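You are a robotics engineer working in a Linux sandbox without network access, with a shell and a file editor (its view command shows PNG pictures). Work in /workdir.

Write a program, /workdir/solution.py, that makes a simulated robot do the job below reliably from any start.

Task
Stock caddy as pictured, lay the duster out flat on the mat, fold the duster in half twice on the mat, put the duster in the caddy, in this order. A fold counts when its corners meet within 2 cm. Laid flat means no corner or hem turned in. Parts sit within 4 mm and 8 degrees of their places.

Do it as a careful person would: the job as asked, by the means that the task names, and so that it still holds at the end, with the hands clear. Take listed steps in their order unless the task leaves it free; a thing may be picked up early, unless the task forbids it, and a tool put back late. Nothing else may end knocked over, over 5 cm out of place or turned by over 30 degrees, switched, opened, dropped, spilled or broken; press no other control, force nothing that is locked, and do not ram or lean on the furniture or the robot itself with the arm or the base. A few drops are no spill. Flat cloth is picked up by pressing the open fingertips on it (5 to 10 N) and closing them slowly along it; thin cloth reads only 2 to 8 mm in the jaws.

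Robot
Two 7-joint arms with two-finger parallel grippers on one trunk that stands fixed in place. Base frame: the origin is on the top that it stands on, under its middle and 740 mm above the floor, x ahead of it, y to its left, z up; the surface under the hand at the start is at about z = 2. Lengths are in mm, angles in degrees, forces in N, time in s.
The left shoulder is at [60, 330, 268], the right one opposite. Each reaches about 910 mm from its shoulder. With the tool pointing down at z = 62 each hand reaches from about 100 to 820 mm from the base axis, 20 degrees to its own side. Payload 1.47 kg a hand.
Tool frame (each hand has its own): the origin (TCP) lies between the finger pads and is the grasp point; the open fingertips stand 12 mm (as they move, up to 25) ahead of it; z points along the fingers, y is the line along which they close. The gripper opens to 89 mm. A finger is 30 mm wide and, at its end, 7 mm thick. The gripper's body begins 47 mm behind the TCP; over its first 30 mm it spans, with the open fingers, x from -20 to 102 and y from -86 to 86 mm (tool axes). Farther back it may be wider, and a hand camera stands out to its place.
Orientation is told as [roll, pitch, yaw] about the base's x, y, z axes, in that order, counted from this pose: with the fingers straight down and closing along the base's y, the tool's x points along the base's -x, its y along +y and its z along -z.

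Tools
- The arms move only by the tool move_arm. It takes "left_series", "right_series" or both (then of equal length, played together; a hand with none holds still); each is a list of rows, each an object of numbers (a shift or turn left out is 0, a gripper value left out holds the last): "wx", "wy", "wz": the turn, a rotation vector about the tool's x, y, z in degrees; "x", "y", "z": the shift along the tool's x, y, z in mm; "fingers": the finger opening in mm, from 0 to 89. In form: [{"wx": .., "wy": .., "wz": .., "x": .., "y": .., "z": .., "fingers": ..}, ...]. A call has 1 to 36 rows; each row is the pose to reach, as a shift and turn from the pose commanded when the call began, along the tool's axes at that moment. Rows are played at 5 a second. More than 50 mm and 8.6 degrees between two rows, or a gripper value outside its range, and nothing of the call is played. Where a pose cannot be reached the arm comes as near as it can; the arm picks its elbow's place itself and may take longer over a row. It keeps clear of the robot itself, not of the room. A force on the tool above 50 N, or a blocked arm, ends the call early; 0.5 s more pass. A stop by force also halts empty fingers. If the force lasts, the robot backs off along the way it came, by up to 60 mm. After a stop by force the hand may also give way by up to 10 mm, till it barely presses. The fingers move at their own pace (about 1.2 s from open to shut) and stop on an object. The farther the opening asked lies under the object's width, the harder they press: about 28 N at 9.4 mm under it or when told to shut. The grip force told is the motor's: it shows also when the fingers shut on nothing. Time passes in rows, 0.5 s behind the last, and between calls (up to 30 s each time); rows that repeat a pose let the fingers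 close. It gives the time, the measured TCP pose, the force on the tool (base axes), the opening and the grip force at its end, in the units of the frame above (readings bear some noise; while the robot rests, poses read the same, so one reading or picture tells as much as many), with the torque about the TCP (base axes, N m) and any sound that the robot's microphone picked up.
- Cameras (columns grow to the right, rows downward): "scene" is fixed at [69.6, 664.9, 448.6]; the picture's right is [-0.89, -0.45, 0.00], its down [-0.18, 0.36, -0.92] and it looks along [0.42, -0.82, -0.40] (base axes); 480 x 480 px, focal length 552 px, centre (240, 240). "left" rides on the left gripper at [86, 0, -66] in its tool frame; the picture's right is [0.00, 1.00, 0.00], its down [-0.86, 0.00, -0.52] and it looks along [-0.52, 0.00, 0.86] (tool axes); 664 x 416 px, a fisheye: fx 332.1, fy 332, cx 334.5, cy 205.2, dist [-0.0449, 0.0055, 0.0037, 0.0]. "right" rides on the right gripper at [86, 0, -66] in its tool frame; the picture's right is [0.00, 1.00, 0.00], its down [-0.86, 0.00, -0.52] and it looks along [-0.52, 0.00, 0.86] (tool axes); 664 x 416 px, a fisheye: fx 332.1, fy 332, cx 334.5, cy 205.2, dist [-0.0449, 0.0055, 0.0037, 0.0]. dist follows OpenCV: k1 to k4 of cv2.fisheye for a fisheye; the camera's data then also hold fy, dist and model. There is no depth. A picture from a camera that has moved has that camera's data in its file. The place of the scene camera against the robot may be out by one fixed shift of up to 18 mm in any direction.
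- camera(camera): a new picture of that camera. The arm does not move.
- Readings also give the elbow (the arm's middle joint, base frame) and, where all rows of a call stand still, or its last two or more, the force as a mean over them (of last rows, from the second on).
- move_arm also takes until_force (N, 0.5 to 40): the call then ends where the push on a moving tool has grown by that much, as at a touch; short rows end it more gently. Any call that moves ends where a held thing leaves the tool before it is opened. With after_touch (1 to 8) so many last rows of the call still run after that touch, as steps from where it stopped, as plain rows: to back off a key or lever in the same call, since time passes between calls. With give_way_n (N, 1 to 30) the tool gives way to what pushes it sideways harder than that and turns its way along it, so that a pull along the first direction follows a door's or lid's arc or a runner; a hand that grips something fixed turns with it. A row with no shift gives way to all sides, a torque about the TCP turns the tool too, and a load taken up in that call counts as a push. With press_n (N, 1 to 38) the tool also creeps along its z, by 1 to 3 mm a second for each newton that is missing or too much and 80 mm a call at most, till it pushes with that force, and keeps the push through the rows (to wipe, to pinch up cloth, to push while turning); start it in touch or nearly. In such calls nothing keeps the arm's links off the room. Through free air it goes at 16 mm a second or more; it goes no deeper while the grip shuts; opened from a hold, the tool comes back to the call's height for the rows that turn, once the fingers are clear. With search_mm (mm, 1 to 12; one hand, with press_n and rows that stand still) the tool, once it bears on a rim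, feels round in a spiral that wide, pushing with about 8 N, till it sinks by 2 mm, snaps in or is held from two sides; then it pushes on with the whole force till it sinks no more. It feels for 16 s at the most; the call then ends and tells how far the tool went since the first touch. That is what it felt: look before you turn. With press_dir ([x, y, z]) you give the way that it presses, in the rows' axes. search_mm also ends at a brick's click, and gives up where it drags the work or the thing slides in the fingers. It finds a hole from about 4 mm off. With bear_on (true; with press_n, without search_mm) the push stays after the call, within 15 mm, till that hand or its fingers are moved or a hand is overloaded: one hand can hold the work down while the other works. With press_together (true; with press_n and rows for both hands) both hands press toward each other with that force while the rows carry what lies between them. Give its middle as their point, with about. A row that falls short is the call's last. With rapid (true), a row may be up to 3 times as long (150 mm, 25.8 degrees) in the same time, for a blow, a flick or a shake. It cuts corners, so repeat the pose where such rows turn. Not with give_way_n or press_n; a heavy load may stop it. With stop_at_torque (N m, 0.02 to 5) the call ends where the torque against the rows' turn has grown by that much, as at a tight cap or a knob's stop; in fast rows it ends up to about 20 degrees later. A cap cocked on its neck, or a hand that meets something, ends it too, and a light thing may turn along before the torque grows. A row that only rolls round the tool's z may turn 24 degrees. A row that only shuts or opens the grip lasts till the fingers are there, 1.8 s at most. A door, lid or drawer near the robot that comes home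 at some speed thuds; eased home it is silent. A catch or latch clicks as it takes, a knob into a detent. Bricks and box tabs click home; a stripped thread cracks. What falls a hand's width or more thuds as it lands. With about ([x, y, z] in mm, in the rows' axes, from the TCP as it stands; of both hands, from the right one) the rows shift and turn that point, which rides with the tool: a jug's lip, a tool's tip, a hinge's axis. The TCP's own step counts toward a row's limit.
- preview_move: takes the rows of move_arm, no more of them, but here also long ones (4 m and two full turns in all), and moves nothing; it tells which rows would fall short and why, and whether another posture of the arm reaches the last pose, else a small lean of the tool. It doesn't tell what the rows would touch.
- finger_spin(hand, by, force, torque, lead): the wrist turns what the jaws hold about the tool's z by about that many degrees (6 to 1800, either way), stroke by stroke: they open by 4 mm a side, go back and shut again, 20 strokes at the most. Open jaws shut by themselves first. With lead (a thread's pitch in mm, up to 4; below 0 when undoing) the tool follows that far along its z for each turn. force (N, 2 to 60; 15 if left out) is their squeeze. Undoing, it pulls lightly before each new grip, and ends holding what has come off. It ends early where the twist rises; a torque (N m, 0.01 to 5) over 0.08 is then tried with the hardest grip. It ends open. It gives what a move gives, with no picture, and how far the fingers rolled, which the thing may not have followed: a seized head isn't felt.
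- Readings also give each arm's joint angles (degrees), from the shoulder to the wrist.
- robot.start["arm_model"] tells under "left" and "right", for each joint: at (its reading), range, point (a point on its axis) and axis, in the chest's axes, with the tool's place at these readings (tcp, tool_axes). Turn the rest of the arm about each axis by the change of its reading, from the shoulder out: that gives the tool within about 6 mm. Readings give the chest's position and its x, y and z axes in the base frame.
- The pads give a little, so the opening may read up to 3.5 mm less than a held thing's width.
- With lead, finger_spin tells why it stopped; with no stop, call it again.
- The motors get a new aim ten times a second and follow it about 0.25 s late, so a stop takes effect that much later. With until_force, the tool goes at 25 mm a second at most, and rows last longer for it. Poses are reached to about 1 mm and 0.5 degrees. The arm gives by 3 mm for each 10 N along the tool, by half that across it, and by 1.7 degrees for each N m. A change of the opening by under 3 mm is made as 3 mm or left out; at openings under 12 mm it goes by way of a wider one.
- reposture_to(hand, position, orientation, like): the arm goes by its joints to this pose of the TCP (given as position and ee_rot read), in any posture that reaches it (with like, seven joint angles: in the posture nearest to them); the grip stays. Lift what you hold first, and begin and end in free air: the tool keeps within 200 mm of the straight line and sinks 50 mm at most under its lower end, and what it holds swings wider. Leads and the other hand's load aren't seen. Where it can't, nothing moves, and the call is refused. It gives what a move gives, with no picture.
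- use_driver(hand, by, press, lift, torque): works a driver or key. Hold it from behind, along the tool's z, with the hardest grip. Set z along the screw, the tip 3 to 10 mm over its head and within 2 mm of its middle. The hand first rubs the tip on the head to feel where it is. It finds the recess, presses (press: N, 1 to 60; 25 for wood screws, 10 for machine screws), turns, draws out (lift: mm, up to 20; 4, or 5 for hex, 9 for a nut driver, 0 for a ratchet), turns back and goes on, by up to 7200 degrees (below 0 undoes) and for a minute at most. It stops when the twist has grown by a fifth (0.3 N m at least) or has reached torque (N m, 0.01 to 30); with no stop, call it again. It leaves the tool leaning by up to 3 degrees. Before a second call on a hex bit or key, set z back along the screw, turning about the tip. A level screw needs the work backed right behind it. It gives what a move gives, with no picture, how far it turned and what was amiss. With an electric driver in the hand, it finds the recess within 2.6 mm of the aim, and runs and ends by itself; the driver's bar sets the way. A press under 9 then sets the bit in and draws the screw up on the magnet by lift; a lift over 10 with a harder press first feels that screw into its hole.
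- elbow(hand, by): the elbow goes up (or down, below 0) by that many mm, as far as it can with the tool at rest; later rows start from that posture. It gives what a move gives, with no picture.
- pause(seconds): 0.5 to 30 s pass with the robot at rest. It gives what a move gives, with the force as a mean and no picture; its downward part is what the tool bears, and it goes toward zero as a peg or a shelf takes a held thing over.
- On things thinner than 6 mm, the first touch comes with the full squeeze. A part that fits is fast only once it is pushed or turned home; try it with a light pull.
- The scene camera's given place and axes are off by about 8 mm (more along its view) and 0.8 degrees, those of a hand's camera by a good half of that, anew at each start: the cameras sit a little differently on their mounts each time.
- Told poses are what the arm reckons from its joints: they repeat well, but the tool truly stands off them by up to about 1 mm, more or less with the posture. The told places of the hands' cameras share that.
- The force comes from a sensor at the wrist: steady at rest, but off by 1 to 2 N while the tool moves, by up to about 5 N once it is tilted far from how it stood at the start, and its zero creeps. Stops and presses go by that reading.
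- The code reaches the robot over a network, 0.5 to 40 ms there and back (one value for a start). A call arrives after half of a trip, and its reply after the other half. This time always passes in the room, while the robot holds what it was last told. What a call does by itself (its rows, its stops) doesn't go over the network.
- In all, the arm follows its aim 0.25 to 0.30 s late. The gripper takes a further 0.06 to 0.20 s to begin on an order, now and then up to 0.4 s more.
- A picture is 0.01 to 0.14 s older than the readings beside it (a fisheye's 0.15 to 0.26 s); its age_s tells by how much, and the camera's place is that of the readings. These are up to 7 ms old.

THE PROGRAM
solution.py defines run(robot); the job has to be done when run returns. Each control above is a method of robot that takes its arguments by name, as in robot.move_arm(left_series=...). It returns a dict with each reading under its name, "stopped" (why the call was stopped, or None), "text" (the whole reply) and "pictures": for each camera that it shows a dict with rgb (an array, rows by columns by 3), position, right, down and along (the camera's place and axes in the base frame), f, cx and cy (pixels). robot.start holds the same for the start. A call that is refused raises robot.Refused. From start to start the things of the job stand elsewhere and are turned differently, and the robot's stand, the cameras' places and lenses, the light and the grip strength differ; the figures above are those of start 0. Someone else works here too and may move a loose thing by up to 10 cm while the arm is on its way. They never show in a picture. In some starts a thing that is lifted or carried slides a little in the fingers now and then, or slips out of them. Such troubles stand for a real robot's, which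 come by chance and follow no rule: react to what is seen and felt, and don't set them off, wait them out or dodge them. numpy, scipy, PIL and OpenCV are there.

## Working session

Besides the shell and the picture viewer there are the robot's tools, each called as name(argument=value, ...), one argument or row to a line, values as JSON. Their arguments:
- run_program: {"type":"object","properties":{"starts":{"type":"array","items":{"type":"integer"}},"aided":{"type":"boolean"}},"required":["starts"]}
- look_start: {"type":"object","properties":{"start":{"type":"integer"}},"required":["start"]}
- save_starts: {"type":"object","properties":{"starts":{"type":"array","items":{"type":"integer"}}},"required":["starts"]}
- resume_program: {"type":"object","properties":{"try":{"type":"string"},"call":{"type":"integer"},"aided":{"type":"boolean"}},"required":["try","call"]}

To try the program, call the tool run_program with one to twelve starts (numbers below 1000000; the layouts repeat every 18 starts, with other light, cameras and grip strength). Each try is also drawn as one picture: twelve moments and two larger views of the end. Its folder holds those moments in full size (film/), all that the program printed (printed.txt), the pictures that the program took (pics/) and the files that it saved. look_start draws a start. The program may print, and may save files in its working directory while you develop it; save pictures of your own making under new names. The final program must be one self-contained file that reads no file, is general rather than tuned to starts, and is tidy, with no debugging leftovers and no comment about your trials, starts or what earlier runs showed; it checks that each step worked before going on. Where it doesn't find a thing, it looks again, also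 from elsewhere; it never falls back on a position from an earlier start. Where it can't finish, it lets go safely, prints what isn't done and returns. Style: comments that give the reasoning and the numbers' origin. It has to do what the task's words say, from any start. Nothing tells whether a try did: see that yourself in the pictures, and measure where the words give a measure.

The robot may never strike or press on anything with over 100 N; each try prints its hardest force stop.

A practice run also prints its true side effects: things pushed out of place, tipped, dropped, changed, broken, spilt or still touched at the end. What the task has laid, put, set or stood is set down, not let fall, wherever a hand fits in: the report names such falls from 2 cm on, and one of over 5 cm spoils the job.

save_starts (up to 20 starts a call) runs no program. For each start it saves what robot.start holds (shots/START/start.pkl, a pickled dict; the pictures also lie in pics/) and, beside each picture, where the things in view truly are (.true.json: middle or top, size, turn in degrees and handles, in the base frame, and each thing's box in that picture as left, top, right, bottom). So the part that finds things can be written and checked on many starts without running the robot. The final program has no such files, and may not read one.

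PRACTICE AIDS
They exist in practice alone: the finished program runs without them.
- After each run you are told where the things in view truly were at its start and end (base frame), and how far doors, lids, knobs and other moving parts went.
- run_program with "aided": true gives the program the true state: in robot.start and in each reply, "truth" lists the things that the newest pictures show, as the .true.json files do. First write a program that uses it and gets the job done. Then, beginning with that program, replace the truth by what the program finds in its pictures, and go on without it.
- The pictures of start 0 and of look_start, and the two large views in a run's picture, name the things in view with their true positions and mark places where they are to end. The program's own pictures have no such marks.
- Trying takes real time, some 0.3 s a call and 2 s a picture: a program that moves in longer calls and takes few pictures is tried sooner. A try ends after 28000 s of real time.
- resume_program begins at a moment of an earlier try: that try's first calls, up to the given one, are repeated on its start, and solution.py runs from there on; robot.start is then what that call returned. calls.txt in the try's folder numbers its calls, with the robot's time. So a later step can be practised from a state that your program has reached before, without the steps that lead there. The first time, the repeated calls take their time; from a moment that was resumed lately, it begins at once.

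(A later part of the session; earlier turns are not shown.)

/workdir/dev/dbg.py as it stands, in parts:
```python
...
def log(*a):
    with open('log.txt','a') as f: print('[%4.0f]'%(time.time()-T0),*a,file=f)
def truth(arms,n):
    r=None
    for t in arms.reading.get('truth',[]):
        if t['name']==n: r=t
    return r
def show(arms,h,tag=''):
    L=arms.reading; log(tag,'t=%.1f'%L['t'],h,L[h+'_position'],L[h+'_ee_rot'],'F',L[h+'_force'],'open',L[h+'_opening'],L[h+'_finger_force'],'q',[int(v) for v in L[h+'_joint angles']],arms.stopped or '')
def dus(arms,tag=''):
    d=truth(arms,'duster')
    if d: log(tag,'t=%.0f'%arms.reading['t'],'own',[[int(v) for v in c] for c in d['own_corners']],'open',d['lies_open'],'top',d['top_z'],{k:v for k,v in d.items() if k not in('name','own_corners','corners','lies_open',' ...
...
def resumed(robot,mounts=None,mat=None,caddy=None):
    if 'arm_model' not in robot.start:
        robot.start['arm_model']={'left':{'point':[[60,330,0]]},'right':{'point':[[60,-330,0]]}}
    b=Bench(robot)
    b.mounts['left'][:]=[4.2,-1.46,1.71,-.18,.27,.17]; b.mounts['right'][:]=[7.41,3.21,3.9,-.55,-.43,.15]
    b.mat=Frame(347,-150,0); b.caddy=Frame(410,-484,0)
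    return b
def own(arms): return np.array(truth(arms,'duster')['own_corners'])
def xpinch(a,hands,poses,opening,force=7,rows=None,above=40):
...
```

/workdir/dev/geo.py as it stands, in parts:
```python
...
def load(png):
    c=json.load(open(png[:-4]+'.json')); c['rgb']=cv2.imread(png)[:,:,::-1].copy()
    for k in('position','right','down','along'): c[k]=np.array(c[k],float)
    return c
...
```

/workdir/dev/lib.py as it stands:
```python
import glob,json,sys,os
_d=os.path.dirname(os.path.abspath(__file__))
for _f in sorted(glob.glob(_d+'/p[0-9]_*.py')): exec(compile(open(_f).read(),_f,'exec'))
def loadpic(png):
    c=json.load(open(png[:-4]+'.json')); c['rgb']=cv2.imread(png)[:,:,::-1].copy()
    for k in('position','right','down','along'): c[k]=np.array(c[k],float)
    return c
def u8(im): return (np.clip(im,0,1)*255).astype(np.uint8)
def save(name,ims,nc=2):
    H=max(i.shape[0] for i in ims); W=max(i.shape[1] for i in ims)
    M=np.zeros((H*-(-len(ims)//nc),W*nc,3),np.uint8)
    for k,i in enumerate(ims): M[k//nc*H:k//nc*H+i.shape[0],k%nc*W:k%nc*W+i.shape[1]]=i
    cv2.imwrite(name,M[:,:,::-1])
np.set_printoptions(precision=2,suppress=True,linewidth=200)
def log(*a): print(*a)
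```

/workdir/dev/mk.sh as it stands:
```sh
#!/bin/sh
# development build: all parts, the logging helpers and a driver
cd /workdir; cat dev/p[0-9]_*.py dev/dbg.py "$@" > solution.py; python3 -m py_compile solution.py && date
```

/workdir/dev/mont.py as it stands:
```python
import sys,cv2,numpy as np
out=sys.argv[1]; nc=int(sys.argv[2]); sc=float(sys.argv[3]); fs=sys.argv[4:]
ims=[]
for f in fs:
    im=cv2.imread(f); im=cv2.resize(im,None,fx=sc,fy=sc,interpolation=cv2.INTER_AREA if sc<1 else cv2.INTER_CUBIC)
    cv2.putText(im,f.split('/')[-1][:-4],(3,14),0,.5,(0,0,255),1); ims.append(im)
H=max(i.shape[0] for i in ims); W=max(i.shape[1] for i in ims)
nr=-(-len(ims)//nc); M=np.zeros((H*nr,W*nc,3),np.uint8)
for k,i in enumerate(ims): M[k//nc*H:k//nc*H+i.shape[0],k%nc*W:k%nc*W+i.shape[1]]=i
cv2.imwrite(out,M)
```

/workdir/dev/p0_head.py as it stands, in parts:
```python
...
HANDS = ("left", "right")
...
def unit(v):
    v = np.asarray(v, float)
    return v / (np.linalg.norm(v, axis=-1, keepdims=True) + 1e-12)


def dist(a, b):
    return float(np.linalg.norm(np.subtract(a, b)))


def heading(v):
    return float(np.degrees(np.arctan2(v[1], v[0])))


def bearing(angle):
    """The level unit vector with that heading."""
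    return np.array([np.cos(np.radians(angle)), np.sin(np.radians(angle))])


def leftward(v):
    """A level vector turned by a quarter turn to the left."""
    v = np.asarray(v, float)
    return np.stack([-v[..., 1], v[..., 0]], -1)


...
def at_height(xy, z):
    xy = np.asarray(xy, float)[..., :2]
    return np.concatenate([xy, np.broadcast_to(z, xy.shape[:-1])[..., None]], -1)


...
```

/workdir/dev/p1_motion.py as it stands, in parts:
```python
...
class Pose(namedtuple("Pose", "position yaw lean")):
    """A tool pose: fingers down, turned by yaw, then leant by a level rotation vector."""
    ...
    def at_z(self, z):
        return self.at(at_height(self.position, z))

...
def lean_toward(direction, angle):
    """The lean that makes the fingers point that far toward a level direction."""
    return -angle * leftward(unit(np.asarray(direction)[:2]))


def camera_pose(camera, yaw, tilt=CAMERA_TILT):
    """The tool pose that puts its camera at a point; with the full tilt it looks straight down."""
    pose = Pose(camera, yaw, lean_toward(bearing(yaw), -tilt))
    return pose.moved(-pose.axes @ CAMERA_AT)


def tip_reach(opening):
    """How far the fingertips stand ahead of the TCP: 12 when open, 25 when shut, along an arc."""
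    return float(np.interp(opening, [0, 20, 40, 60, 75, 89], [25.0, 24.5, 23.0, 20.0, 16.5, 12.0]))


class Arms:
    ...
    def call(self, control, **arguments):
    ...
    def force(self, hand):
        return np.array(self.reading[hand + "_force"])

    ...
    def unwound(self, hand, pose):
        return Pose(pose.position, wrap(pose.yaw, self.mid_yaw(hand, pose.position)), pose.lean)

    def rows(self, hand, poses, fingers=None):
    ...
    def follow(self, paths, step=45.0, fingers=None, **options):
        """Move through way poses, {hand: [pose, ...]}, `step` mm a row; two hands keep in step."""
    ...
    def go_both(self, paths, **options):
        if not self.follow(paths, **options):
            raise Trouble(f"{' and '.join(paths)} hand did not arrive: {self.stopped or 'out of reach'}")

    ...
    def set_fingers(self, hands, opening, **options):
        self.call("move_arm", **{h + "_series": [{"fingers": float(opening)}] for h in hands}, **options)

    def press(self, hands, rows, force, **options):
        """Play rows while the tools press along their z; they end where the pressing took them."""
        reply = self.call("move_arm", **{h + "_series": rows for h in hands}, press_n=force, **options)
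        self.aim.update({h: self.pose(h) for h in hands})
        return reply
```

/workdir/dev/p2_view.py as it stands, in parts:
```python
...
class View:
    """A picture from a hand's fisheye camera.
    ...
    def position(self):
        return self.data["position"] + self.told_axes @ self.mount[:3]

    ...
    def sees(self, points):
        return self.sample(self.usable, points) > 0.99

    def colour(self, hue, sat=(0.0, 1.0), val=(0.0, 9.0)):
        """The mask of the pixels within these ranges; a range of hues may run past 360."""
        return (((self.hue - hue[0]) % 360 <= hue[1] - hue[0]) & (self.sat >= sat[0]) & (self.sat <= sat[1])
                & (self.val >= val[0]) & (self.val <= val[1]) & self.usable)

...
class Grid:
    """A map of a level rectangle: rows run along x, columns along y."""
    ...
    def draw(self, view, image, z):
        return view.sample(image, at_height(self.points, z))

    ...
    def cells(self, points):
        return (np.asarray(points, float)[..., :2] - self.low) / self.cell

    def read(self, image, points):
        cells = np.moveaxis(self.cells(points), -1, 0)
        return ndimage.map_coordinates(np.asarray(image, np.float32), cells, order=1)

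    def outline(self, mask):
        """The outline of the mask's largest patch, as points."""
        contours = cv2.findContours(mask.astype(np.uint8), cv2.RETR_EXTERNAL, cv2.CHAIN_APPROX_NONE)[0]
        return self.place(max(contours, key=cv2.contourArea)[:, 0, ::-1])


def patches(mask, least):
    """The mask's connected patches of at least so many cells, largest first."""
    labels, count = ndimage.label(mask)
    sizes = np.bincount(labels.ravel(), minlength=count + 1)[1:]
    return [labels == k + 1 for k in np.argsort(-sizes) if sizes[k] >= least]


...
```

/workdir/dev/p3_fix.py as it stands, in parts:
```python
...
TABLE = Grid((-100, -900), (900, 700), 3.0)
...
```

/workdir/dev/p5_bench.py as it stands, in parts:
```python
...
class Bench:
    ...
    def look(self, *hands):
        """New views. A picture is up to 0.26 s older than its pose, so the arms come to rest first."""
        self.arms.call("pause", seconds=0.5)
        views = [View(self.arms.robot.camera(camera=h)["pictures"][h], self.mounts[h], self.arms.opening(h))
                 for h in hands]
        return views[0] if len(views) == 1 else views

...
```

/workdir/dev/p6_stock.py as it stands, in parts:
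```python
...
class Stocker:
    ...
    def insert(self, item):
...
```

View /workdir/runs/009_start0/film.png

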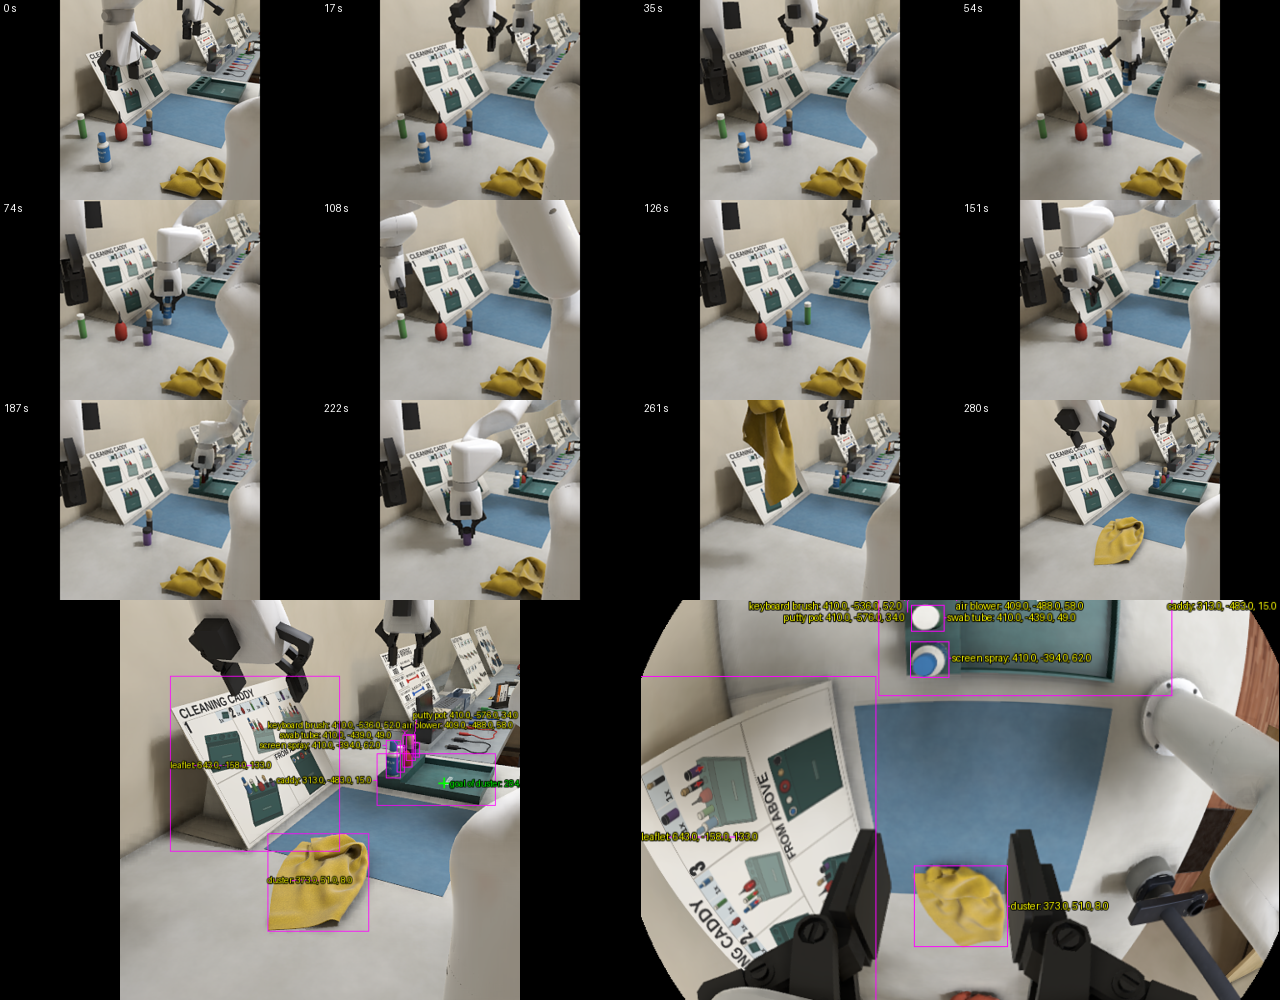

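```bash
cd /workdir; cat >> dev/lib.py <<'E'
MOUNTS={'left':np.array([4.2,-1.46,1.71,-.18,.27,.17]),'right':np.array([7.41,3.21,3.9,-.55,-.43,.15])}
def topdown(png,c,half=220,cell=0.8,z=3,mount=None):
    v=View(loadpic(png),MOUNTS['left' if 'left' in png else 'right'] if mount is None else mount)
    g=Grid(np.array(c[:2])-half,np.array(c[:2])+half,cell)
    return u8(g.draw(v,v.rgb,z)).copy(),g,v
E
python3 - <<'E'
import sys; sys.path.insert(0,'dev')
from lib import *
im,g,v=topdown('runs/009_start0/pics/185_left.png',(390,90))
save('v/a.png',[im,loadpic('runs/009_start0/pics/177_right.png')['rgb']],2)
E
```

```text
(no output)
```

View /workdir/v/a.png

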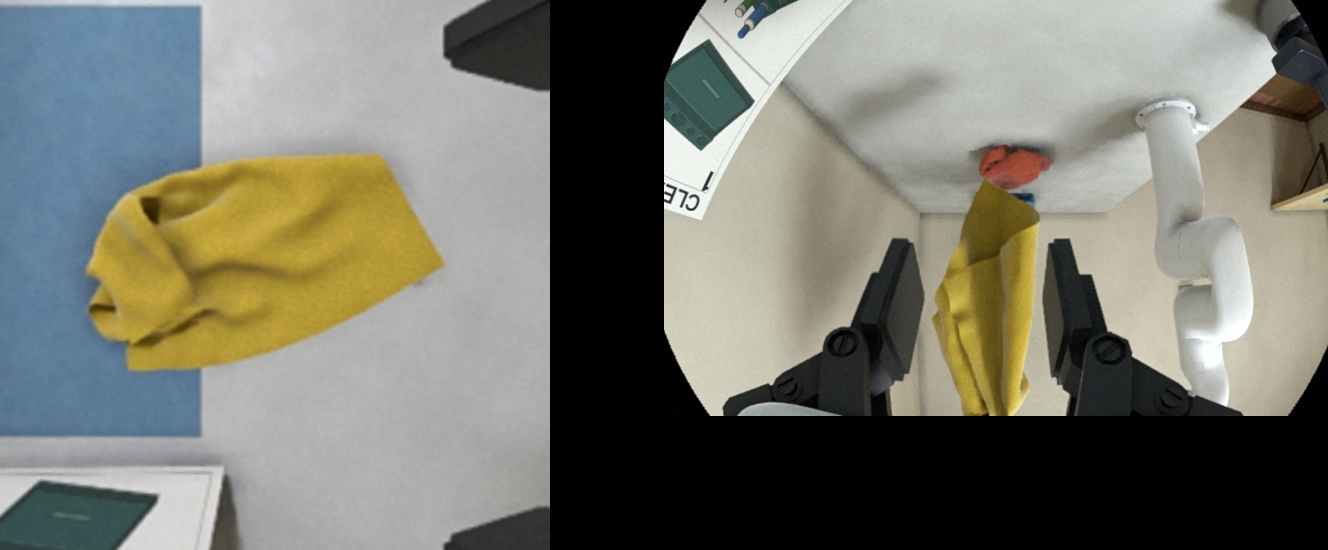

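```bash
cd /workdir; tail -3 runs/009_start0/calls.txt; python3 - <<'E'
import json,glob,pickle
import numpy as np
for s in range(18):
    d={}
    for f in glob.glob(f'shots/{s}/pics/*.true.json'):
        t=json.load(open(f)); t=t if isinstance(t,list) else t.get('things',t)
        for x in t: d[x['name']]=x
    print(s,d.get('mat',{}).get('top'),d.get('duster',{}).get('centre'),d.get('duster',{}).get('own_corners'))
st=pickle.load(open('shots/0/start.pkl','rb'))
print(st['arm_model']['left']['range'], st['arm_model']['left']['point'], st['arm_model']['left']['at'],st['arm_model']['left']['axis'],st['arm_model']['left']['tcp'])
E
```

```text
153 278.9 s move_arm
154 279.9 s pause
155 280.0 s camera
0 [347.0, -150.0, 2.0] [184.0, 205.0, 17.0] [[280.0, 258.0, 1.0], [250.0, 203.0, 29.0], [96.0, 129.0, 1.0], [108.0, 250.0, 17.0]]
1 [347.0, -250.0, 2.0] [224.0, 112.0, 17.0] [[336.0, 105.0, 1.0], [279.0, 57.0, 5.0], [128.0, 122.0, 2.0], [194.0, 207.0, 10.0]]
2 [297.0, -200.0, 2.0] [209.0, 108.0, 17.0] [[311.0, 153.0, 11.0], [273.0, 82.0, 23.0], [110.0, 74.0, 1.0], [196.0, 190.0, 1.0]]
3 [297.0, -200.0, 2.0] [155.0, 106.0, 19.0] [[242.0, 178.0, 14.0], [228.0, 104.0, 1.0], [74.0, 55.0, 1.0], [88.0, 169.0, 1.0]]
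4 [347.0, -250.0, 2.0] [248.0, 19.0, 16.0] [[351.0, 48.0, 1.0], [299.0, -10.0, 20.0], [159.0, -67.0, 1.0], [164.0, 65.0, 16.0]]
5 [347.0, -250.0, 2.0] [162.0, 76.0, 20.0] [[237.0, 144.0, 1.0], [235.0, 60.0, 25.0], [74.0, 38.0, 2.0], [86.0, 127.0, 4.0]]
6 [347.0, -250.0, 2.0] [216.0, 86.0, 15.0] [[316.0, 124.0, 1.0], [269.0, 53.0, 9.0], [122.0, 28.0, 1.0], [140.0, 141.0, 4.0]]
7 [347.0, -150.0, 2.0] [253.0, 138.0, 20.0] [[342.0, 182.0, 5.0], [339.0, 108.0, 11.0], [184.0, 137.0, 2.0], [229.0, 216.0, 1.0]]
8 [297.0, -250.0, 2.0] [148.0, 68.0, 19.0] [[236.0, 132.0, 19.0], [211.0, 48.0, 18.0], [78.0, 25.0, 1.0], [62.0, 120.0, 6.0]]
9 [247.0, -200.0, 2.0] [98.0, 125.0, 17.0] [[162.0, 186.0, 1.0], [172.0, 107.0, 19.0], [18.0, 69.0, 2.0], [10.0, 177.0, 1.0]]
10 [347.0, -150.0, 2.0] [242.0, 170.0, 16.0] [[346.0, 208.0, 1.0], [307.0, 142.0, 22.0], [138.0, 115.0, 1.0], [195.0, 248.0, 1.0]]
11 [347.0, -150.0, 2.0] [212.0, 166.0, 19.0] [[318.0, 201.0, 17.0], [274.0, 137.0, 19.0], [102.0, 106.0, 1.0], [194.0, 235.0, 1.0]]
12 [347.0, -250.0, 2.0] [218.0, 18.0, 17.0] [[323.0, 52.0, 10.0], [284.0, -11.0, 20.0], [124.0, -20.0, 1.0], [199.0, 70.0, 8.0]]
13 [347.0, -250.0, 2.0] [220.0, 88.0, 18.0] [[310.0, 153.0, 20.0], [288.0, 84.0, 19.0], [145.0, 25.0, 1.0], [180.0, 157.0, 1.0]]
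14 [347.0, -150.0, 2.0] [201.0, 198.0, 15.0] [[306.0, 178.0, 1.0], [238.0, 148.0, 25.0], [93.0, 191.0, 2.0], [187.0, 294.0, 1.0]]
15 [347.0, -150.0, 2.0] [176.0, 164.0, 15.0] [[274.0, 212.0, 1.0], [240.0, 146.0, 28.0], [85.0, 114.0, 2.0], [93.0, 213.0, 1.0]]
16 [347.0, -250.0, 2.0] [184.0, 88.0, 15.0] [[291.0, 99.0, 1.0], [264.0, 54.0, 23.0], [69.0, 6.0, 1.0], [170.0, 180.0, 1.0]]
17 [347.0, -150.0, 2.0] [263.0, 156.0, 18.0] [[371.0, 174.0, 1.0], [344.0, 119.0, 21.0], [165.0, 137.0, 1.0], [208.0, 237.0, 1.0]]
[[-175.0, 175.0], [-116.0, 118.0], [-175.0, 175.0], [-3.0, 181.0], [-175.0, 175.0], [-95.0, 178.0], [-175.0, 175.0]] [[60.0, 330.0, 0.0], [60.0, 330.0, 0.0], [-13.2, 386.8, 278.0], [33.4, 368.6, 294.0], [349.5, 229.4, 230.9], [349.5, 229.4, 230.9], [418.5, 197.3, 133.9]] [37.79, -18.43, -15.7, 130.93, -5.34, 66.92, -155.04] [[0.0, 0.0, -1.0], [0.6128, 0.7903, 0.0], [0.2499, -0.1938, -0.9487], [0.3871, 0.9181, -0.0856], [-0.8343, 0.3883, 0.3915], [0.422, 0.9066, 0.0002], [-0.0006, 0.0001, 1.0]] [418.6, 197.3, -15.9]
```

```bash
cd /workdir; cat > dev/c2.py <<'E'
def hem_poses(cl,cr,centre,inset=25,side=18):
    u=unit(cr[:2]-cl[:2]); n=leftward(u); n=n*np.sign(n@(centre[:2]-cl[:2]))
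    return Pose([*(cl[:2]+side*u+inset*n),3],heading(u)),Pose([*(cr[:2]-side*u+inset*n),3],heading(u))
def run(robot):
    b=resumed(robot); a=b.arms; cam=lambda c: a.call('camera',camera=c)
    o=own(a); c=np.array(truth(a,'duster')['centre'])
    pl,pr=hem_poses(o[2],o[1],c)
    pl=Pose([*(o[2,:2]+[-14,-27]),3],-60+360); pr=Pose([*(o[1,:2]+[-24,19]),3],-90)
    log(pl,pr)
    a.go_both({'left':[pl.at_z(200)],'right':[pr.at_z(330)]},fingers=30); show(a,'left'); show(a,'right')
    xpinch(a,['left'],[pl],30)
    xpinch(a,['right'],[pr],30)
    cam('left'); cam('right')
    d=dist(pl.position,pr.position); log('d',d)
    a.go_both({'left':[pl.at_z(340)],'right':[pr.at_z(340)]},step=30); dus(a); show(a,'left'); show(a,'right'); cam('scene')
    for w in (225,235,245,255):
        a.go_both({'left':[Pose([420,100+w/2,340],270)],'right':[Pose([420,100-w/2,340],-90)]},step=30); dus(a,w); show(a,'left'); show(a,'right')
        if np.abs(a.force('left')).max()>4: break
    cam('scene'); cam('right')
    w-=6
    a.go_both({'left':[Pose([230,100+w/2,330],270),Pose([230,100+w/2,280],270),Pose([480,100+w/2,40],270),Pose([510,100+w/2,32],270)],'right':[Pose([230,100-w/2,330],-90),Pose([230,100-w/2,280],-90),Pose([480,100-w/2,40],-90),Pose([510,100-w/2,32],-90)]},step=25); dus(a); cam('scene')
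    a.set_fingers(HANDS,30); dus(a)
    a.go_both({h:[a.aim[h].at_z(150)] for h in HANDS}); dus(a)
    a.go_both({'left':[camera_pose([380,130,450],270)],'right':[Pose([380,-300,330],-90)]},fingers=89); b.look('left'); dus(a)
    for hand in HANDS:
      for pt in ((155,-285),(205,-335),(205,-285),(255,-335),(155,-165),(155,-45)):
        for z in (28,290):
          res=[]
          for lean in (0,15,30,45):
            yaw=270 if hand=='left' else -180
            p=Pose([*pt,z],yaw,lean_toward(np.array([60,-330])-pt if hand=='right' else (0,-1),lean))
            r=robot.preview_move(**{hand+'_series':a.rows(hand,[a.unwound(hand,p).at_z(330),a.unwound(hand,p)])})['text']
            res.append('fall short' not in r)
          log(hand,pt,z,res,r[:200] if not res[-1] else '')
E
dev/mk.sh dev/c2.py
```

```text
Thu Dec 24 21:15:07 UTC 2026
```

resume_program(
  try="009_start0",
  call=155,
  aided=true,
)

```text
start 0: the program ran to its end; ended at 330 s after 123 calls; force stops 0; side effects: none; picture: runs/010_start0/film.png
truly, at the start (base frame, mm): screen spray middle [449.0, 274.0, 58.0], turned 85.0 degrees; swab tube middle [626.0, 182.0, 45.0], turned -84.0 degrees; air blower middle [498.0, 130.0, 54.0], turned -149.0 degrees; keyboard brush middle [426.0, 58.0, 48.0], turned -137.0 degrees; putty pot middle [402.0, 115.0, 30.0], turned 148.0 degrees; duster middle [184.0, 205.0, 17.0], its own corners [[280.0, 258.0, 1.0], [250.0, 203.0, 29.0], [96.0, 129.0, 1.0], [108.0, 250.0, 17.0]], 25% lying open; mat top [347.0, -150.0, 2.0], turned -90.0 degrees; caddy top [288.0, -475.0, 4.0], turned -90.0 degrees; leaflet middle [643.0, -158.0, 133.0], turned -89.0 degrees
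truly, at the end (base frame, mm): screen spray middle [410.0, -394.0, 62.0], turned 60.0 degrees; swab tube middle [410.0, -439.0, 49.0], turned -114.0 degrees; air blower middle [409.0, -488.0, 58.0], turned -157.0 degrees; keyboard brush middle [410.0, -536.0, 52.0], turned -167.0 degrees; putty pot middle [410.0, -576.0, 34.0], turned 118.0 degrees; duster middle [456.0, 82.0, 10.0], its own corners [[507.0, -31.0, 14.0], [476.0, -13.0, 2.0], [507.0, 239.0, 1.0], [440.0, 117.0, 1.0]], 46% lying open; mat top [347.0, -150.0, 2.0], turned -90.0 degrees; caddy top [284.0, -483.0, 4.0], turned -90.0 degrees; caddy middle [313.0, -483.0, 15.0], turned -90.0 degrees; leaflet middle [643.0, -158.0, 133.0], turned -89.0 degrees
```

```bash
cd /workdir; cut -c1-260 runs/010_start0/log.txt; python3 dev/mont.py v/a.png 4 0.62 runs/010_start0/pics/*.png
```

```text
[ 132] Pose(position=array([368., 202.,   3.]), yaw=300.0, lean=array([0., 0.])) Pose(position=array([443.,  -9.,   3.]), yaw=-90.0, lean=array([0., 0.]))
[ 138]  t=286.4 left [367.6, 202.0, 200.3] [-0.1, 0.1, -59.9] F [0.0, 0.1, 0.2] open 29.6 0.1 q [-21, -32, 39, 144, 22, 63, 123] 
[ 138]  t=286.4 right [443.0, -8.7, 328.5] [-0.1, -0.4, -90.1] F [0.2, 0.0, 0.2] open 30.0 0.0 q [12, 4, 28, 95, -2, 80, -48] 
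[ 143] touch t=289.5 left [368.6, 201.6, 27.0] [-0.1, 0.0, -60.1] F [0.1, -0.1, 2.3] open 29.6 0.2 q [-36, 1, 58, 156, -2, 22, 144] stopped in row 3 (left hand): the force on the tool changed by as much as was asked; the commanded pose now lies on the row's li
[ 167] pinched t=297.3 left [369.0, 201.3, 26.5] [0.0, 0.0, -60.3] F [-0.2, 0.7, 7.2] open 2.3 20.2 q [-35, 1, 57, 156, -3, 22, 144] 
[ 167]  t=297 own [[443, -20, 20], [467, -27, 2], [371, 222, 1], [421, 72, 2]] open 0.46 top 40.0 
[ 178] touch t=300.8 right [443.9, -10.3, 30.1] [-0.1, -0.4, -90.3] F [0.2, 0.2, 2.1] open 30.0 0.5 q [17, 25, 22, 121, -16, 36, -37] stopped in row 3 (right hand): the force on the tool changed by as much as was asked; the commanded pose now lies on the row's
[ 210] pinched t=308.3 right [443.7, -9.0, 29.7] [0.0, -0.1, -90.0] F [-1.6, -0.2, 7.9] open 3.6 3.4 q [17, 25, 22, 121, -17, 35, -38] 
[ 210]  t=308 own [[445, -16, 6], [474, -23, 2], [371, 222, 1], [421, 71, 2]] open 0.46 top 45.0 
[ 214] d 223.93302570188257
[ 228]  t=311 own [[442, -18, 312], [452, -20, 246], [365, 220, 302], [440, 129, 113]] open 0.21 top 326.0 
[ 228]  t=311.1 left [368.0, 202.2, 339.8] [-0.1, 0.0, -60.2] F [0.4, 0.3, -0.4] open 2.3 20.4 q [-23, -35, 32, 124, 18, 87, 122] 
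[ 228]  t=311.1 right [442.1, -10.8, 336.1] [0.0, -0.2, -90.1] F [0.3, 0.0, 0.0] open 1.7 28.2 q [12, 4, 28, 94, -2, 81, -48] 
[ 234] 225 t=313 own [[421, -19, 316], [438, -27, 251], [425, 229, 302], [478, 122, 116]] open 0.21 top 327.0 
[ 234]  t=312.6 left [420.4, 212.0, 340.3] [0.1, 0.2, -90.0] F [-0.3, 0.2, -0.1] open 2.3 20.0 q [-20, -23, 30, 117, 11, 82, 97] 
[ 234]  t=312.6 right [420.7, -11.5, 340.1] [0.0, 0.3, -90.0] F [0.3, 0.3, 0.2] open 1.7 28.1 q [12, 0, 28, 98, 0, 81, -48] 
[ 236] 235 t=313 own [[421, -25, 317], [438, -29, 252], [424, 234, 301], [476, 121, 117]] open 0.21 top 326.0 
[ 236]  t=313.3 left [419.7, 217.2, 339.9] [0.0, 0.1, -90.1] F [0.4, -0.6, -0.5] open 2.3 20.3 q [-20, -23, 30, 118, 11, 82, 96] 
[ 236]  t=313.3 right [420.5, -17.4, 341.0] [0.0, 0.4, -90.1] F [0.1, -0.1, -0.1] open 1.7 27.9 q [12, 0, 28, 99, 0, 81, -49] 
[ 238] 245 t=314 own [[420, -29, 316], [434, -24, 252], [424, 238, 301], [468, 122, 117]] open 0.2 top 326.0 
[ 238]  t=314.2 left [419.4, 222.1, 339.7] [0.0, 0.1, -90.2] F [0.4, -1.1, -0.2] open 2.3 20.5 q [-20, -23, 29, 118, 11, 82, 95] 
[ 238]  t=314.2 right [419.8, -22.3, 340.3] [0.1, 0.1, -90.1] F [-0.3, 1.3, 0.3] open 1.7 28.6 q [12, -1, 28, 99, 0, 81, -49] 
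[ 240] 255 t=315 own [[420, -33, 317], [440, -17, 257], [424, 241, 301], [469, 122, 119]] open 0.21 top 327.0 
[ 240]  t=314.9 left [419.5, 225.7, 339.8] [0.1, -0.1, -90.3] F [0.3, -4.1, -0.6] open 2.3 20.1 q [-20, -23, 29, 118, 11, 82, 94] 
[ 240]  t=314.9 right [420.0, -25.4, 340.4] [0.2, 0.3, -90.0] F [0.1, 4.0, 0.2] open 1.7 28.6 q [11, -1, 27, 100, 1, 80, -50] 
[ 267]  t=321 own [[511, -30, 10], [475, -16, 2], [501, 240, 1], [439, 117, 1]] open 0.43 top 50.0 
[ 274]  t=323 own [[504, -30, 9], [476, -13, 2], [507, 239, 1], [440, 117, 1]] open 0.45 top 44.0 
[ 276]  t=324 own [[507, -31, 14], [476, -13, 2], [507, 239, 1], [440, 117, 1]] open 0.46 top 44.0 
[ 281]  t=327 own [[507, -31, 14], [476, -13, 2], [507, 239, 1], [440, 117, 1]] open 0.46 top 44.0 
[ 284] left (155, -285) 28 [False, False, False, False] left hand would fall short: row 1, 2 (row 1: the arm would meet the other arm; short by 12.0 mm and 2.0 degrees; no clear posture reaches the last pose from here)
[ 287] left (155, -285) 290 [False, False, False, False] left hand would fall short: row 1, 2 (row 1: the arm would meet the other arm; short by 12.0 mm and 2.0 degrees; no clear posture reaches the last pose from here)
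[ 290] left (205, -335) 28 [False, False, False, False] left hand would fall short: row 2 (row 2: the arm would meet the other arm; short by 228.0 mm and 0.0 degrees; no clear posture reaches the last pose from here; it does with the tool turned by [0.0, 1
[ 292] left (205, -335) 290 [False, False, True, True] 
[ 295] left (205, -285) 28 [False, False, False, False] left hand would fall short: row 2 (row 2: the arm would meet the other arm; short by 200.0 mm and 0.0 degrees; another posture of the arm reaches the last pose)
[ 296] left (205, -285) 290 [False, True, True, True] 
[ 298] left (255, -335) 28 [False, False, True, True] 
[ 299] left (255, -335) 290 [False, False, True, True] 
[ 301] left (155, -165) 28 [True, True, True, True] 
[ 302] left (155, -165) 290 [True, True, True, True] 
[ 303] left (155, -45) 28 [True, True, True, True] 
[ 304] left (155, -45) 290 [True, True, True, True] 
[ 307] right (155, -285) 28 [False, False, False, False] right hand would fall short: row 2 (row 2: the arm would meet the robot's body; short by 50.0 mm and 0.0 degrees; no clear posture reaches the last pose from here; it does with the tool turned by [-7.
[ 309] right (155, -285) 290 [True, True, True, True] 
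[ 311] right (205, -335) 28 [False, True, True, True] 
[ 312] right (205, -335) 290 [True, True, True, True] 
[ 314] right (205, -285) 28 [False, True, True, True] 
[ 314] right (205, -285) 290 [True, True, True, True] 
[ 316] right (255, -335) 28 [True, True, True, True] 
[ 317] right (255, -335) 290 [True, True, True, True] 
[ 319] right (155, -165) 28 [False, True, True, True] 
[ 319] right (155, -165) 290 [True, True, True, True] 
[ 320] right (155, -45) 28 [True, True, True, True] 
[ 321] right (155, -45) 290 [True, True, True, True] 
```

View /workdir/v/a.png

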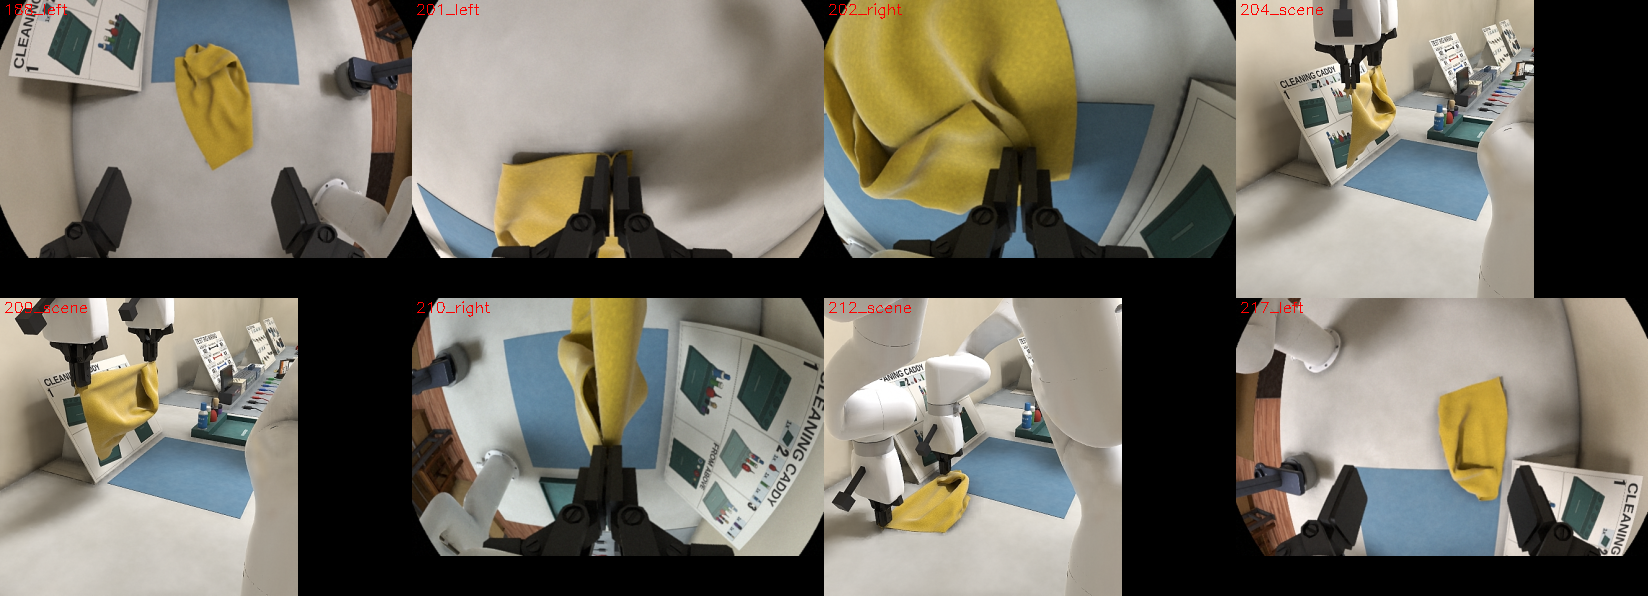

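```bash
cd /workdir; cat > dev/p7_sheet.py <<'E'
# ---------------------------------------------------------------------------------------------
# Seeing the duster
# ---------------------------------------------------------------------------------------------

SIDE = 280.0     # the duster is square; measured lying flat
CLOTH_Z = 3.0    # the height of its outline where it lies flat

Corner = namedtuple("Corner", "point index angle flaw")


def duster_mask(view):
    return view.colour((36, 60), sat=(0.42, 1.0), val=(0.08, 9.0))


def find_duster(view):
    """The middle of the largest yellow patch on the table, or None."""
    found = patches(TABLE.draw(view, duster_mask(view), 15.0) > 0.5, 4000 / TABLE.cell ** 2)
    return TABLE.points[found[0]].mean(0) if found else None


class Sheet:
    """The duster as a view from above shows it: its outline, its corners and where it lies smooth."""

    def __init__(self, view, middle, z=CLOTH_Z):
        self.view = view
        self.grid = grid = Grid(middle - 300, middle + 300, 1.0)
        rgb = grid.draw(view, view.rgb, z)
        near = ndimage.binary_dilation(patches(grid.draw(view, duster_mask(view), z) > 0.5, 1)[0], iterations=4)
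        # Red less blue, as a share of both, is 0.5 on the cloth in light and shade, and 0 on the table.
        yellow = ndimage.gaussian_filter((rgb[..., 0] - rgb[..., 2]) / (rgb[..., 0] + rgb[..., 2] + 0.02), 0.8)
        self.mask = ndimage.binary_fill_holes(patches(near & (yellow > 0.45 * np.median(yellow[near])), 1)[0])
        self.area = float(self.mask.sum())
        self.middle = grid.points[self.mask].mean(0)
        self.outline = self.evenly(grid.outline(self.mask))
        self.whole = view.sees(at_height(self.outline + 6 * self.outward(), z)).mean() > 0.98
        # Folds and loose layers show as steps in brightness; the weave averages out over 2 mm.
        inside = ndimage.binary_erosion(self.mask, iterations=3).astype(np.float32)
        light = np.log(rgb[..., 0] + 0.02)
        light = ndimage.gaussian_filter(light * inside, 2.0) / (ndimage.gaussian_filter(inside, 2.0) + 1e-6)
        self.relief = np.hypot(*np.gradient(light)) * inside
        self.corners = self.find_corners()

    @staticmethod
    def evenly(points):
        """A closed outline, smoothed, counterclockwise and with a point every mm."""
        points = ndimage.gaussian_filter1d(points, 1.2, axis=0, mode="wrap")
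        if np.sum(leftward(points) * np.roll(points, -1, 0)) < 0:
            points = points[::-1]
        points = np.vstack([points, points[:1]])
        way = np.concatenate([[0], np.cumsum(np.linalg.norm(np.diff(points, axis=0), axis=1))])
        return np.column_stack([np.interp(np.arange(0, way[-1], 1.0), way, points[:, k]) for k in range(2)])

    def at(self, index):
        return self.outline[np.asarray(index, int) % len(self.outline)]

    def along(self, index, span=8):
        return unit(self.at(np.add(index, span)) - self.at(np.subtract(index, span)))

    def outward(self):
        return -leftward(self.along(np.arange(len(self.outline)), 4))

    def line(self, first, last):
        """The line through a stretch of outline: a point, the direction and how far the stretch strays."""
        points = self.at(np.arange(min(first, last), max(first, last)))
        middle = points.mean(0)
        direction = np.linalg.svd(points - middle, full_matrices=False)[2][0]
        direction *= np.sign(direction @ (self.at(last) - self.at(first)))
        return middle, direction, float(np.std((points - middle) @ leftward(direction)))

    def find_corners(self):
        """The outline's sharp convex bends. `flaw` is small where one looks like the cloth's own corner."""
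        index = np.arange(len(self.outline))
        before, after = self.along(index - 7, 6), self.along(index + 7, 6)
        bend = np.degrees(np.arctan2(np.sum(leftward(before) * after, 1), np.sum(before * after, 1)))
        bend = ndimage.gaussian_filter1d(bend, 2.0, mode="wrap")
        corners = []
        for k in np.flatnonzero((bend > 45) & (bend == ndimage.maximum_filter1d(bend, 25, mode="wrap"))):
            (a, u, stray_a), (b, v, stray_b) = self.line(k + 5, k + 32), self.line(k - 5, k - 32)
            angle = np.degrees(np.arccos(np.clip(u @ v, -1, 1)))
            if 40 < angle < 135:
                point = a + u * np.linalg.solve(np.column_stack([u, -v]), b - a)[0]
                blunt = np.linalg.norm(self.at(np.arange(k - 8, k + 9)) - point, axis=1).min()
                flaw = abs(angle - 90) / 12 + max(blunt - 2.0, 0) / 1.5 + max(stray_a, stray_b) / 1.0
                corners.append(Corner(point, int(k), angle, flaw))
        return corners

    def roughness(self, point, radius=20.0):
        """The steepest shading round a point, leaving out the worst specks."""
        near = np.linalg.norm(self.grid.points - point, axis=-1) < radius
        return float(np.percentile(self.relief[near], 96))


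E
cat > dev/t5.py <<'E'
import sys; sys.path.insert(0,'dev')
from lib import *
def draw(png,half=230,own=None,mount=None):
    v=View(loadpic(png),MOUNTS['left' if 'left' in png else 'right'] if mount is None else mount)
    m=find_duster(v); s=Sheet(v,m)
    g=Grid(m-half,m+half,1.0)
    im=u8(g.draw(v,v.rgb,3)).copy()
    rel=u8(np.repeat(s.grid.read(s.relief,g.points)[...,None],3,2)*25)
    P=lambda p:tuple(int(x) for x in g.cells(p)[::-1])
    for p in s.outline[::3]: rel[P(p)[::-1]]=(255,255,0) if max(P(p))<2*half else 0
    for c in s.corners:
        cv2.circle(im,P(c.point),4,(255,0,0),1); cv2.putText(im,'%d %.1f'%(c.angle,c.flaw),P(c.point+[0,6]),0,.45,(0,0,0),1)
    cv2.putText(im,png[5:].replace('/pics','')[:-4]+' %.2f %s'%(s.area/SIDE**2,s.whole),(3,14),0,.45,(0,0,0),1)
    return im,rel,s,P
if __name__=='__main__':
    ims=[]
    for f in sys.argv[1:]: ims+=draw(f)[:2]
    save('v/a.png',ims,4)
E
python3 dev/t5.py runs/009_start0/pics/185_left.png runs/010_start0/pics/217_left.png runs/006_start0/pics/005_left.png runs/006_start4/pics/005_left.png
```

```text
(no output)
```

View /workdir/v/a.png

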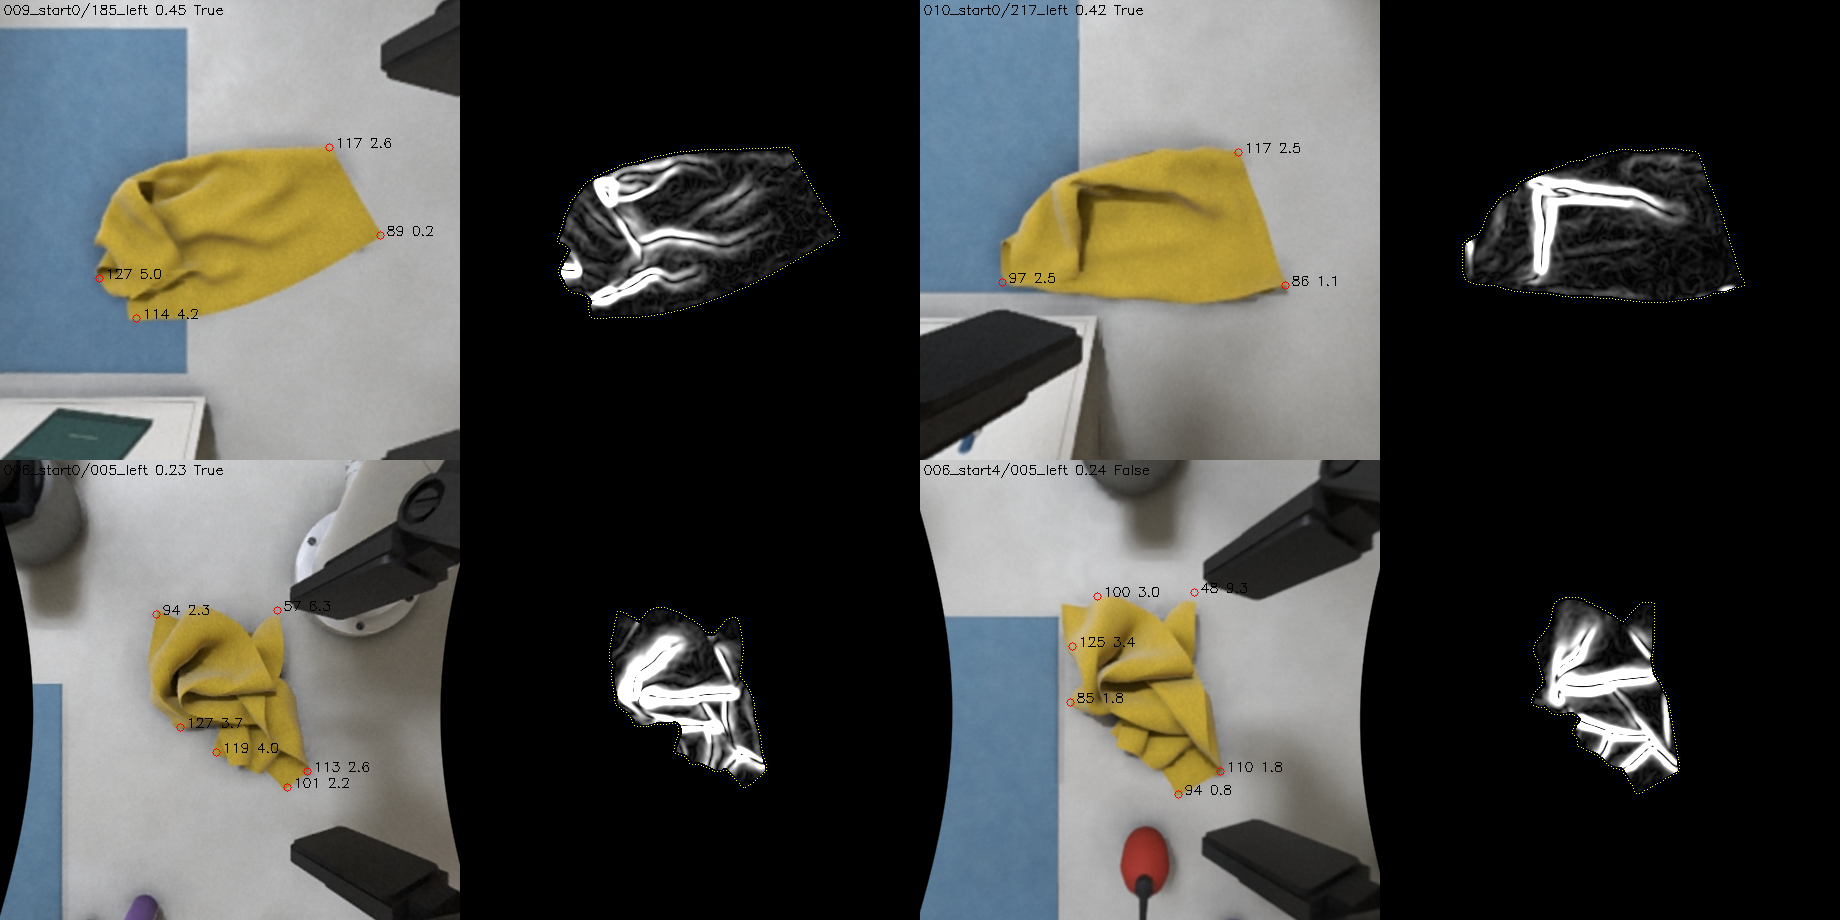

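```bash
cd /workdir; tail -2 runs/010_start0/calls.txt; grep -n "camera" runs/010_start0/calls.txt | tail -2; cat >> dev/dbg.py <<'E'
def xlook(b,c,hand='left',yaw=270,z=450):
    a=b.arms
    other='right' if hand=='left' else 'left'
    p=camera_pose([*(np.array(c[:2])-bearing(yaw+180)*50),z],yaw)
    a.go_both({h:[a.aim[h].at_z(max(a.aim[h].position[2],200))] for h in HANDS})
    a.go_both({hand:[p],other:[Pose([350,-380 if other=='right' else 420,330],a.aim[other].yaw)]},fingers=89)
    v=b.look(hand); s=Sheet(v,find_duster(v)); dus(a,'LOOK area %.0f'%s.area)
    log([(c.point.round(),round(c.angle),round(c.flaw,1)) for c in s.corners])
    return s
def xpinch2(a,poses,opening,force=7,rows=None,above=40):
    a.go_both({h:[p.at_z(max(150,a.aim[h].position[2])),p.at_z(tip_reach(opening)+p.position[2]+8)] for h,p in poses.items()},fingers=opening)
    a.follow({h:[p.at_z(tip_reach(opening)-4)] for h,p in poses.items()},step=5,until_force=3.0)
    for h in poses: show(a,h,'touch')
    a.press(list(poses),[{'fingers':float(f)} for f in (rows or [opening,opening*.5,0,0])],force)
    for h in poses: show(a,h,'pinched')
    dus(a)
def pair(a,mid,u,w,z,yaws,leans=None):
    "u: from the left hand to the right"
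    return {h:Pose([*(np.array(mid)+s*w/2*np.array(u)),z],yaws[h],(leans or {}).get(h,(0,0))) for h,s in zip(HANDS,(-1,1))}
def ways(*ps): return {h:[p[h] for p in ps] for h in ps[0]}
E
cat > dev/c3.py <<'E'
def run(robot):
    b=resumed(robot); a=b.arms; cam=lambda c: a.call('camera',camera=c)
    s=xlook(b,(456,100))
    c=min(s.corners,key=lambda c:c.flaw)
    A=c.point; H=s.at(c.index-175); u=unit(H-A); n=-leftward(u); log(A,H,u,n)
    g={'left':Pose([*(A+16*u+23*n),3],heading(u)+360),'right':Pose([*(H+23*n),3],heading(u))}
    xpinch2(a,g,28)
    w=dist(g['left'].position,g['right'].position); Y={'left':270,'right':-90}; U=(0,-1)
    a.go_both({h:[a.aim[h].at_z(360)] for h in HANDS},step=30); dus(a); cam('scene')
    P=lambda x,z:pair(a,(x,60),U,w,z,Y)
    a.go_both(ways(P(210,360)),step=30); a.call('pause',seconds=0.7); dus(a); cam('scene')
    a.go_both(ways(P(210,325),P(470,45),P(500,32)),step=25); dus(a); cam('scene')
    a.set_fingers(HANDS,28); dus(a)
    s=xlook(b,(380,60))
    o=own(a); A,D=o[2,:2],o[3,:2]; u=unit(D-A); n=leftward(u); log(A,D,dist(A,D))
    g={'left':Pose([*(A+23*u+13*n),3],heading(n)),'right':Pose([*(D-23*u+13*n),3],heading(n))}
    xpinch2(a,g,28)
    w=dist(g['left'].position,g['right'].position); Y={'left':270,'right':-90}; U=(-1,0)
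    a.go_both({h:[a.aim[h].at_z(330)] for h in HANDS},step=30); dus(a); cam('scene')
    P=lambda y,z:pair(a,(347,y),U,w,z,Y)
    a.go_both(ways(P(-290,330)),step=30); a.call('pause',seconds=0.7); dus(a); cam('scene')
    for h in HANDS: show(a,h)
    a.go_both(ways(P(-290,295),P(-45,45),P(-15,32)),step=25); dus(a); cam('scene')
    a.set_fingers(HANDS,28); dus(a)
    s=xlook(b,(347,-140))
E
dev/mk.sh dev/c3.py
```

```text
277 329.7 s preview_move
278 329.7 s preview_move
177:177 320.7 s camera
182:182 327.4 s camera
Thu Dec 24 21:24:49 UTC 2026
```

resume_program(
  try="010_start0",
  call=180,
  aided=true,
)

```text
start 0: the program crashed; ended at 345 s after 8 calls; force stops 0; side effects: duster is still touched; picture: runs/011_start0/film.png
truly, at the start (base frame, mm): screen spray middle [449.0, 274.0, 58.0], turned 85.0 degrees; swab tube middle [626.0, 182.0, 45.0], turned -84.0 degrees; air blower middle [498.0, 130.0, 54.0], turned -149.0 degrees; keyboard brush middle [426.0, 58.0, 48.0], turned -137.0 degrees; putty pot middle [402.0, 115.0, 30.0], turned 148.0 degrees; duster middle [184.0, 205.0, 17.0], its own corners [[280.0, 258.0, 1.0], [250.0, 203.0, 29.0], [96.0, 129.0, 1.0], [108.0, 250.0, 17.0]], 25% lying open; mat top [347.0, -150.0, 2.0], turned -90.0 degrees; caddy top [288.0, -475.0, 4.0], turned -90.0 degrees; leaflet middle [643.0, -158.0, 133.0], turned -89.0 degrees
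truly, at the end (base frame, mm): duster middle [502.0, 68.0, 238.0], its own corners [[513.0, -16.0, 128.0], [517.0, 9.0, 285.0], [536.0, 80.0, 195.0], [470.0, 116.0, 100.0]], 16% lying open; mat top [347.0, -150.0, 2.0], turned -90.0 degrees; caddy top [284.0, -483.0, 4.0], turned -90.0 degrees; leaflet middle [643.0, -158.0, 133.0], turned -89.0 degrees
Traceback (most recent call last):
  File "solution.py", line 1095, in run
    a.go_both({h:[a.aim[h].at_z(360)] for h in HANDS},step=30); dus(a); cam('scene')
    ~~~~~~~~~^^^^^^^^^^^^^^^^^^^^^^^^^^^^^^^^^^^^^^^^^^^^^^^^^
  File "solution.py", line 219, in go_both
    raise Trouble(f"{' and '.join(paths)} hand did not arrive: {self.stopped or 'out of reach'}")
<run_path>.Trouble: left and right hand did not arrive: out of reach
```

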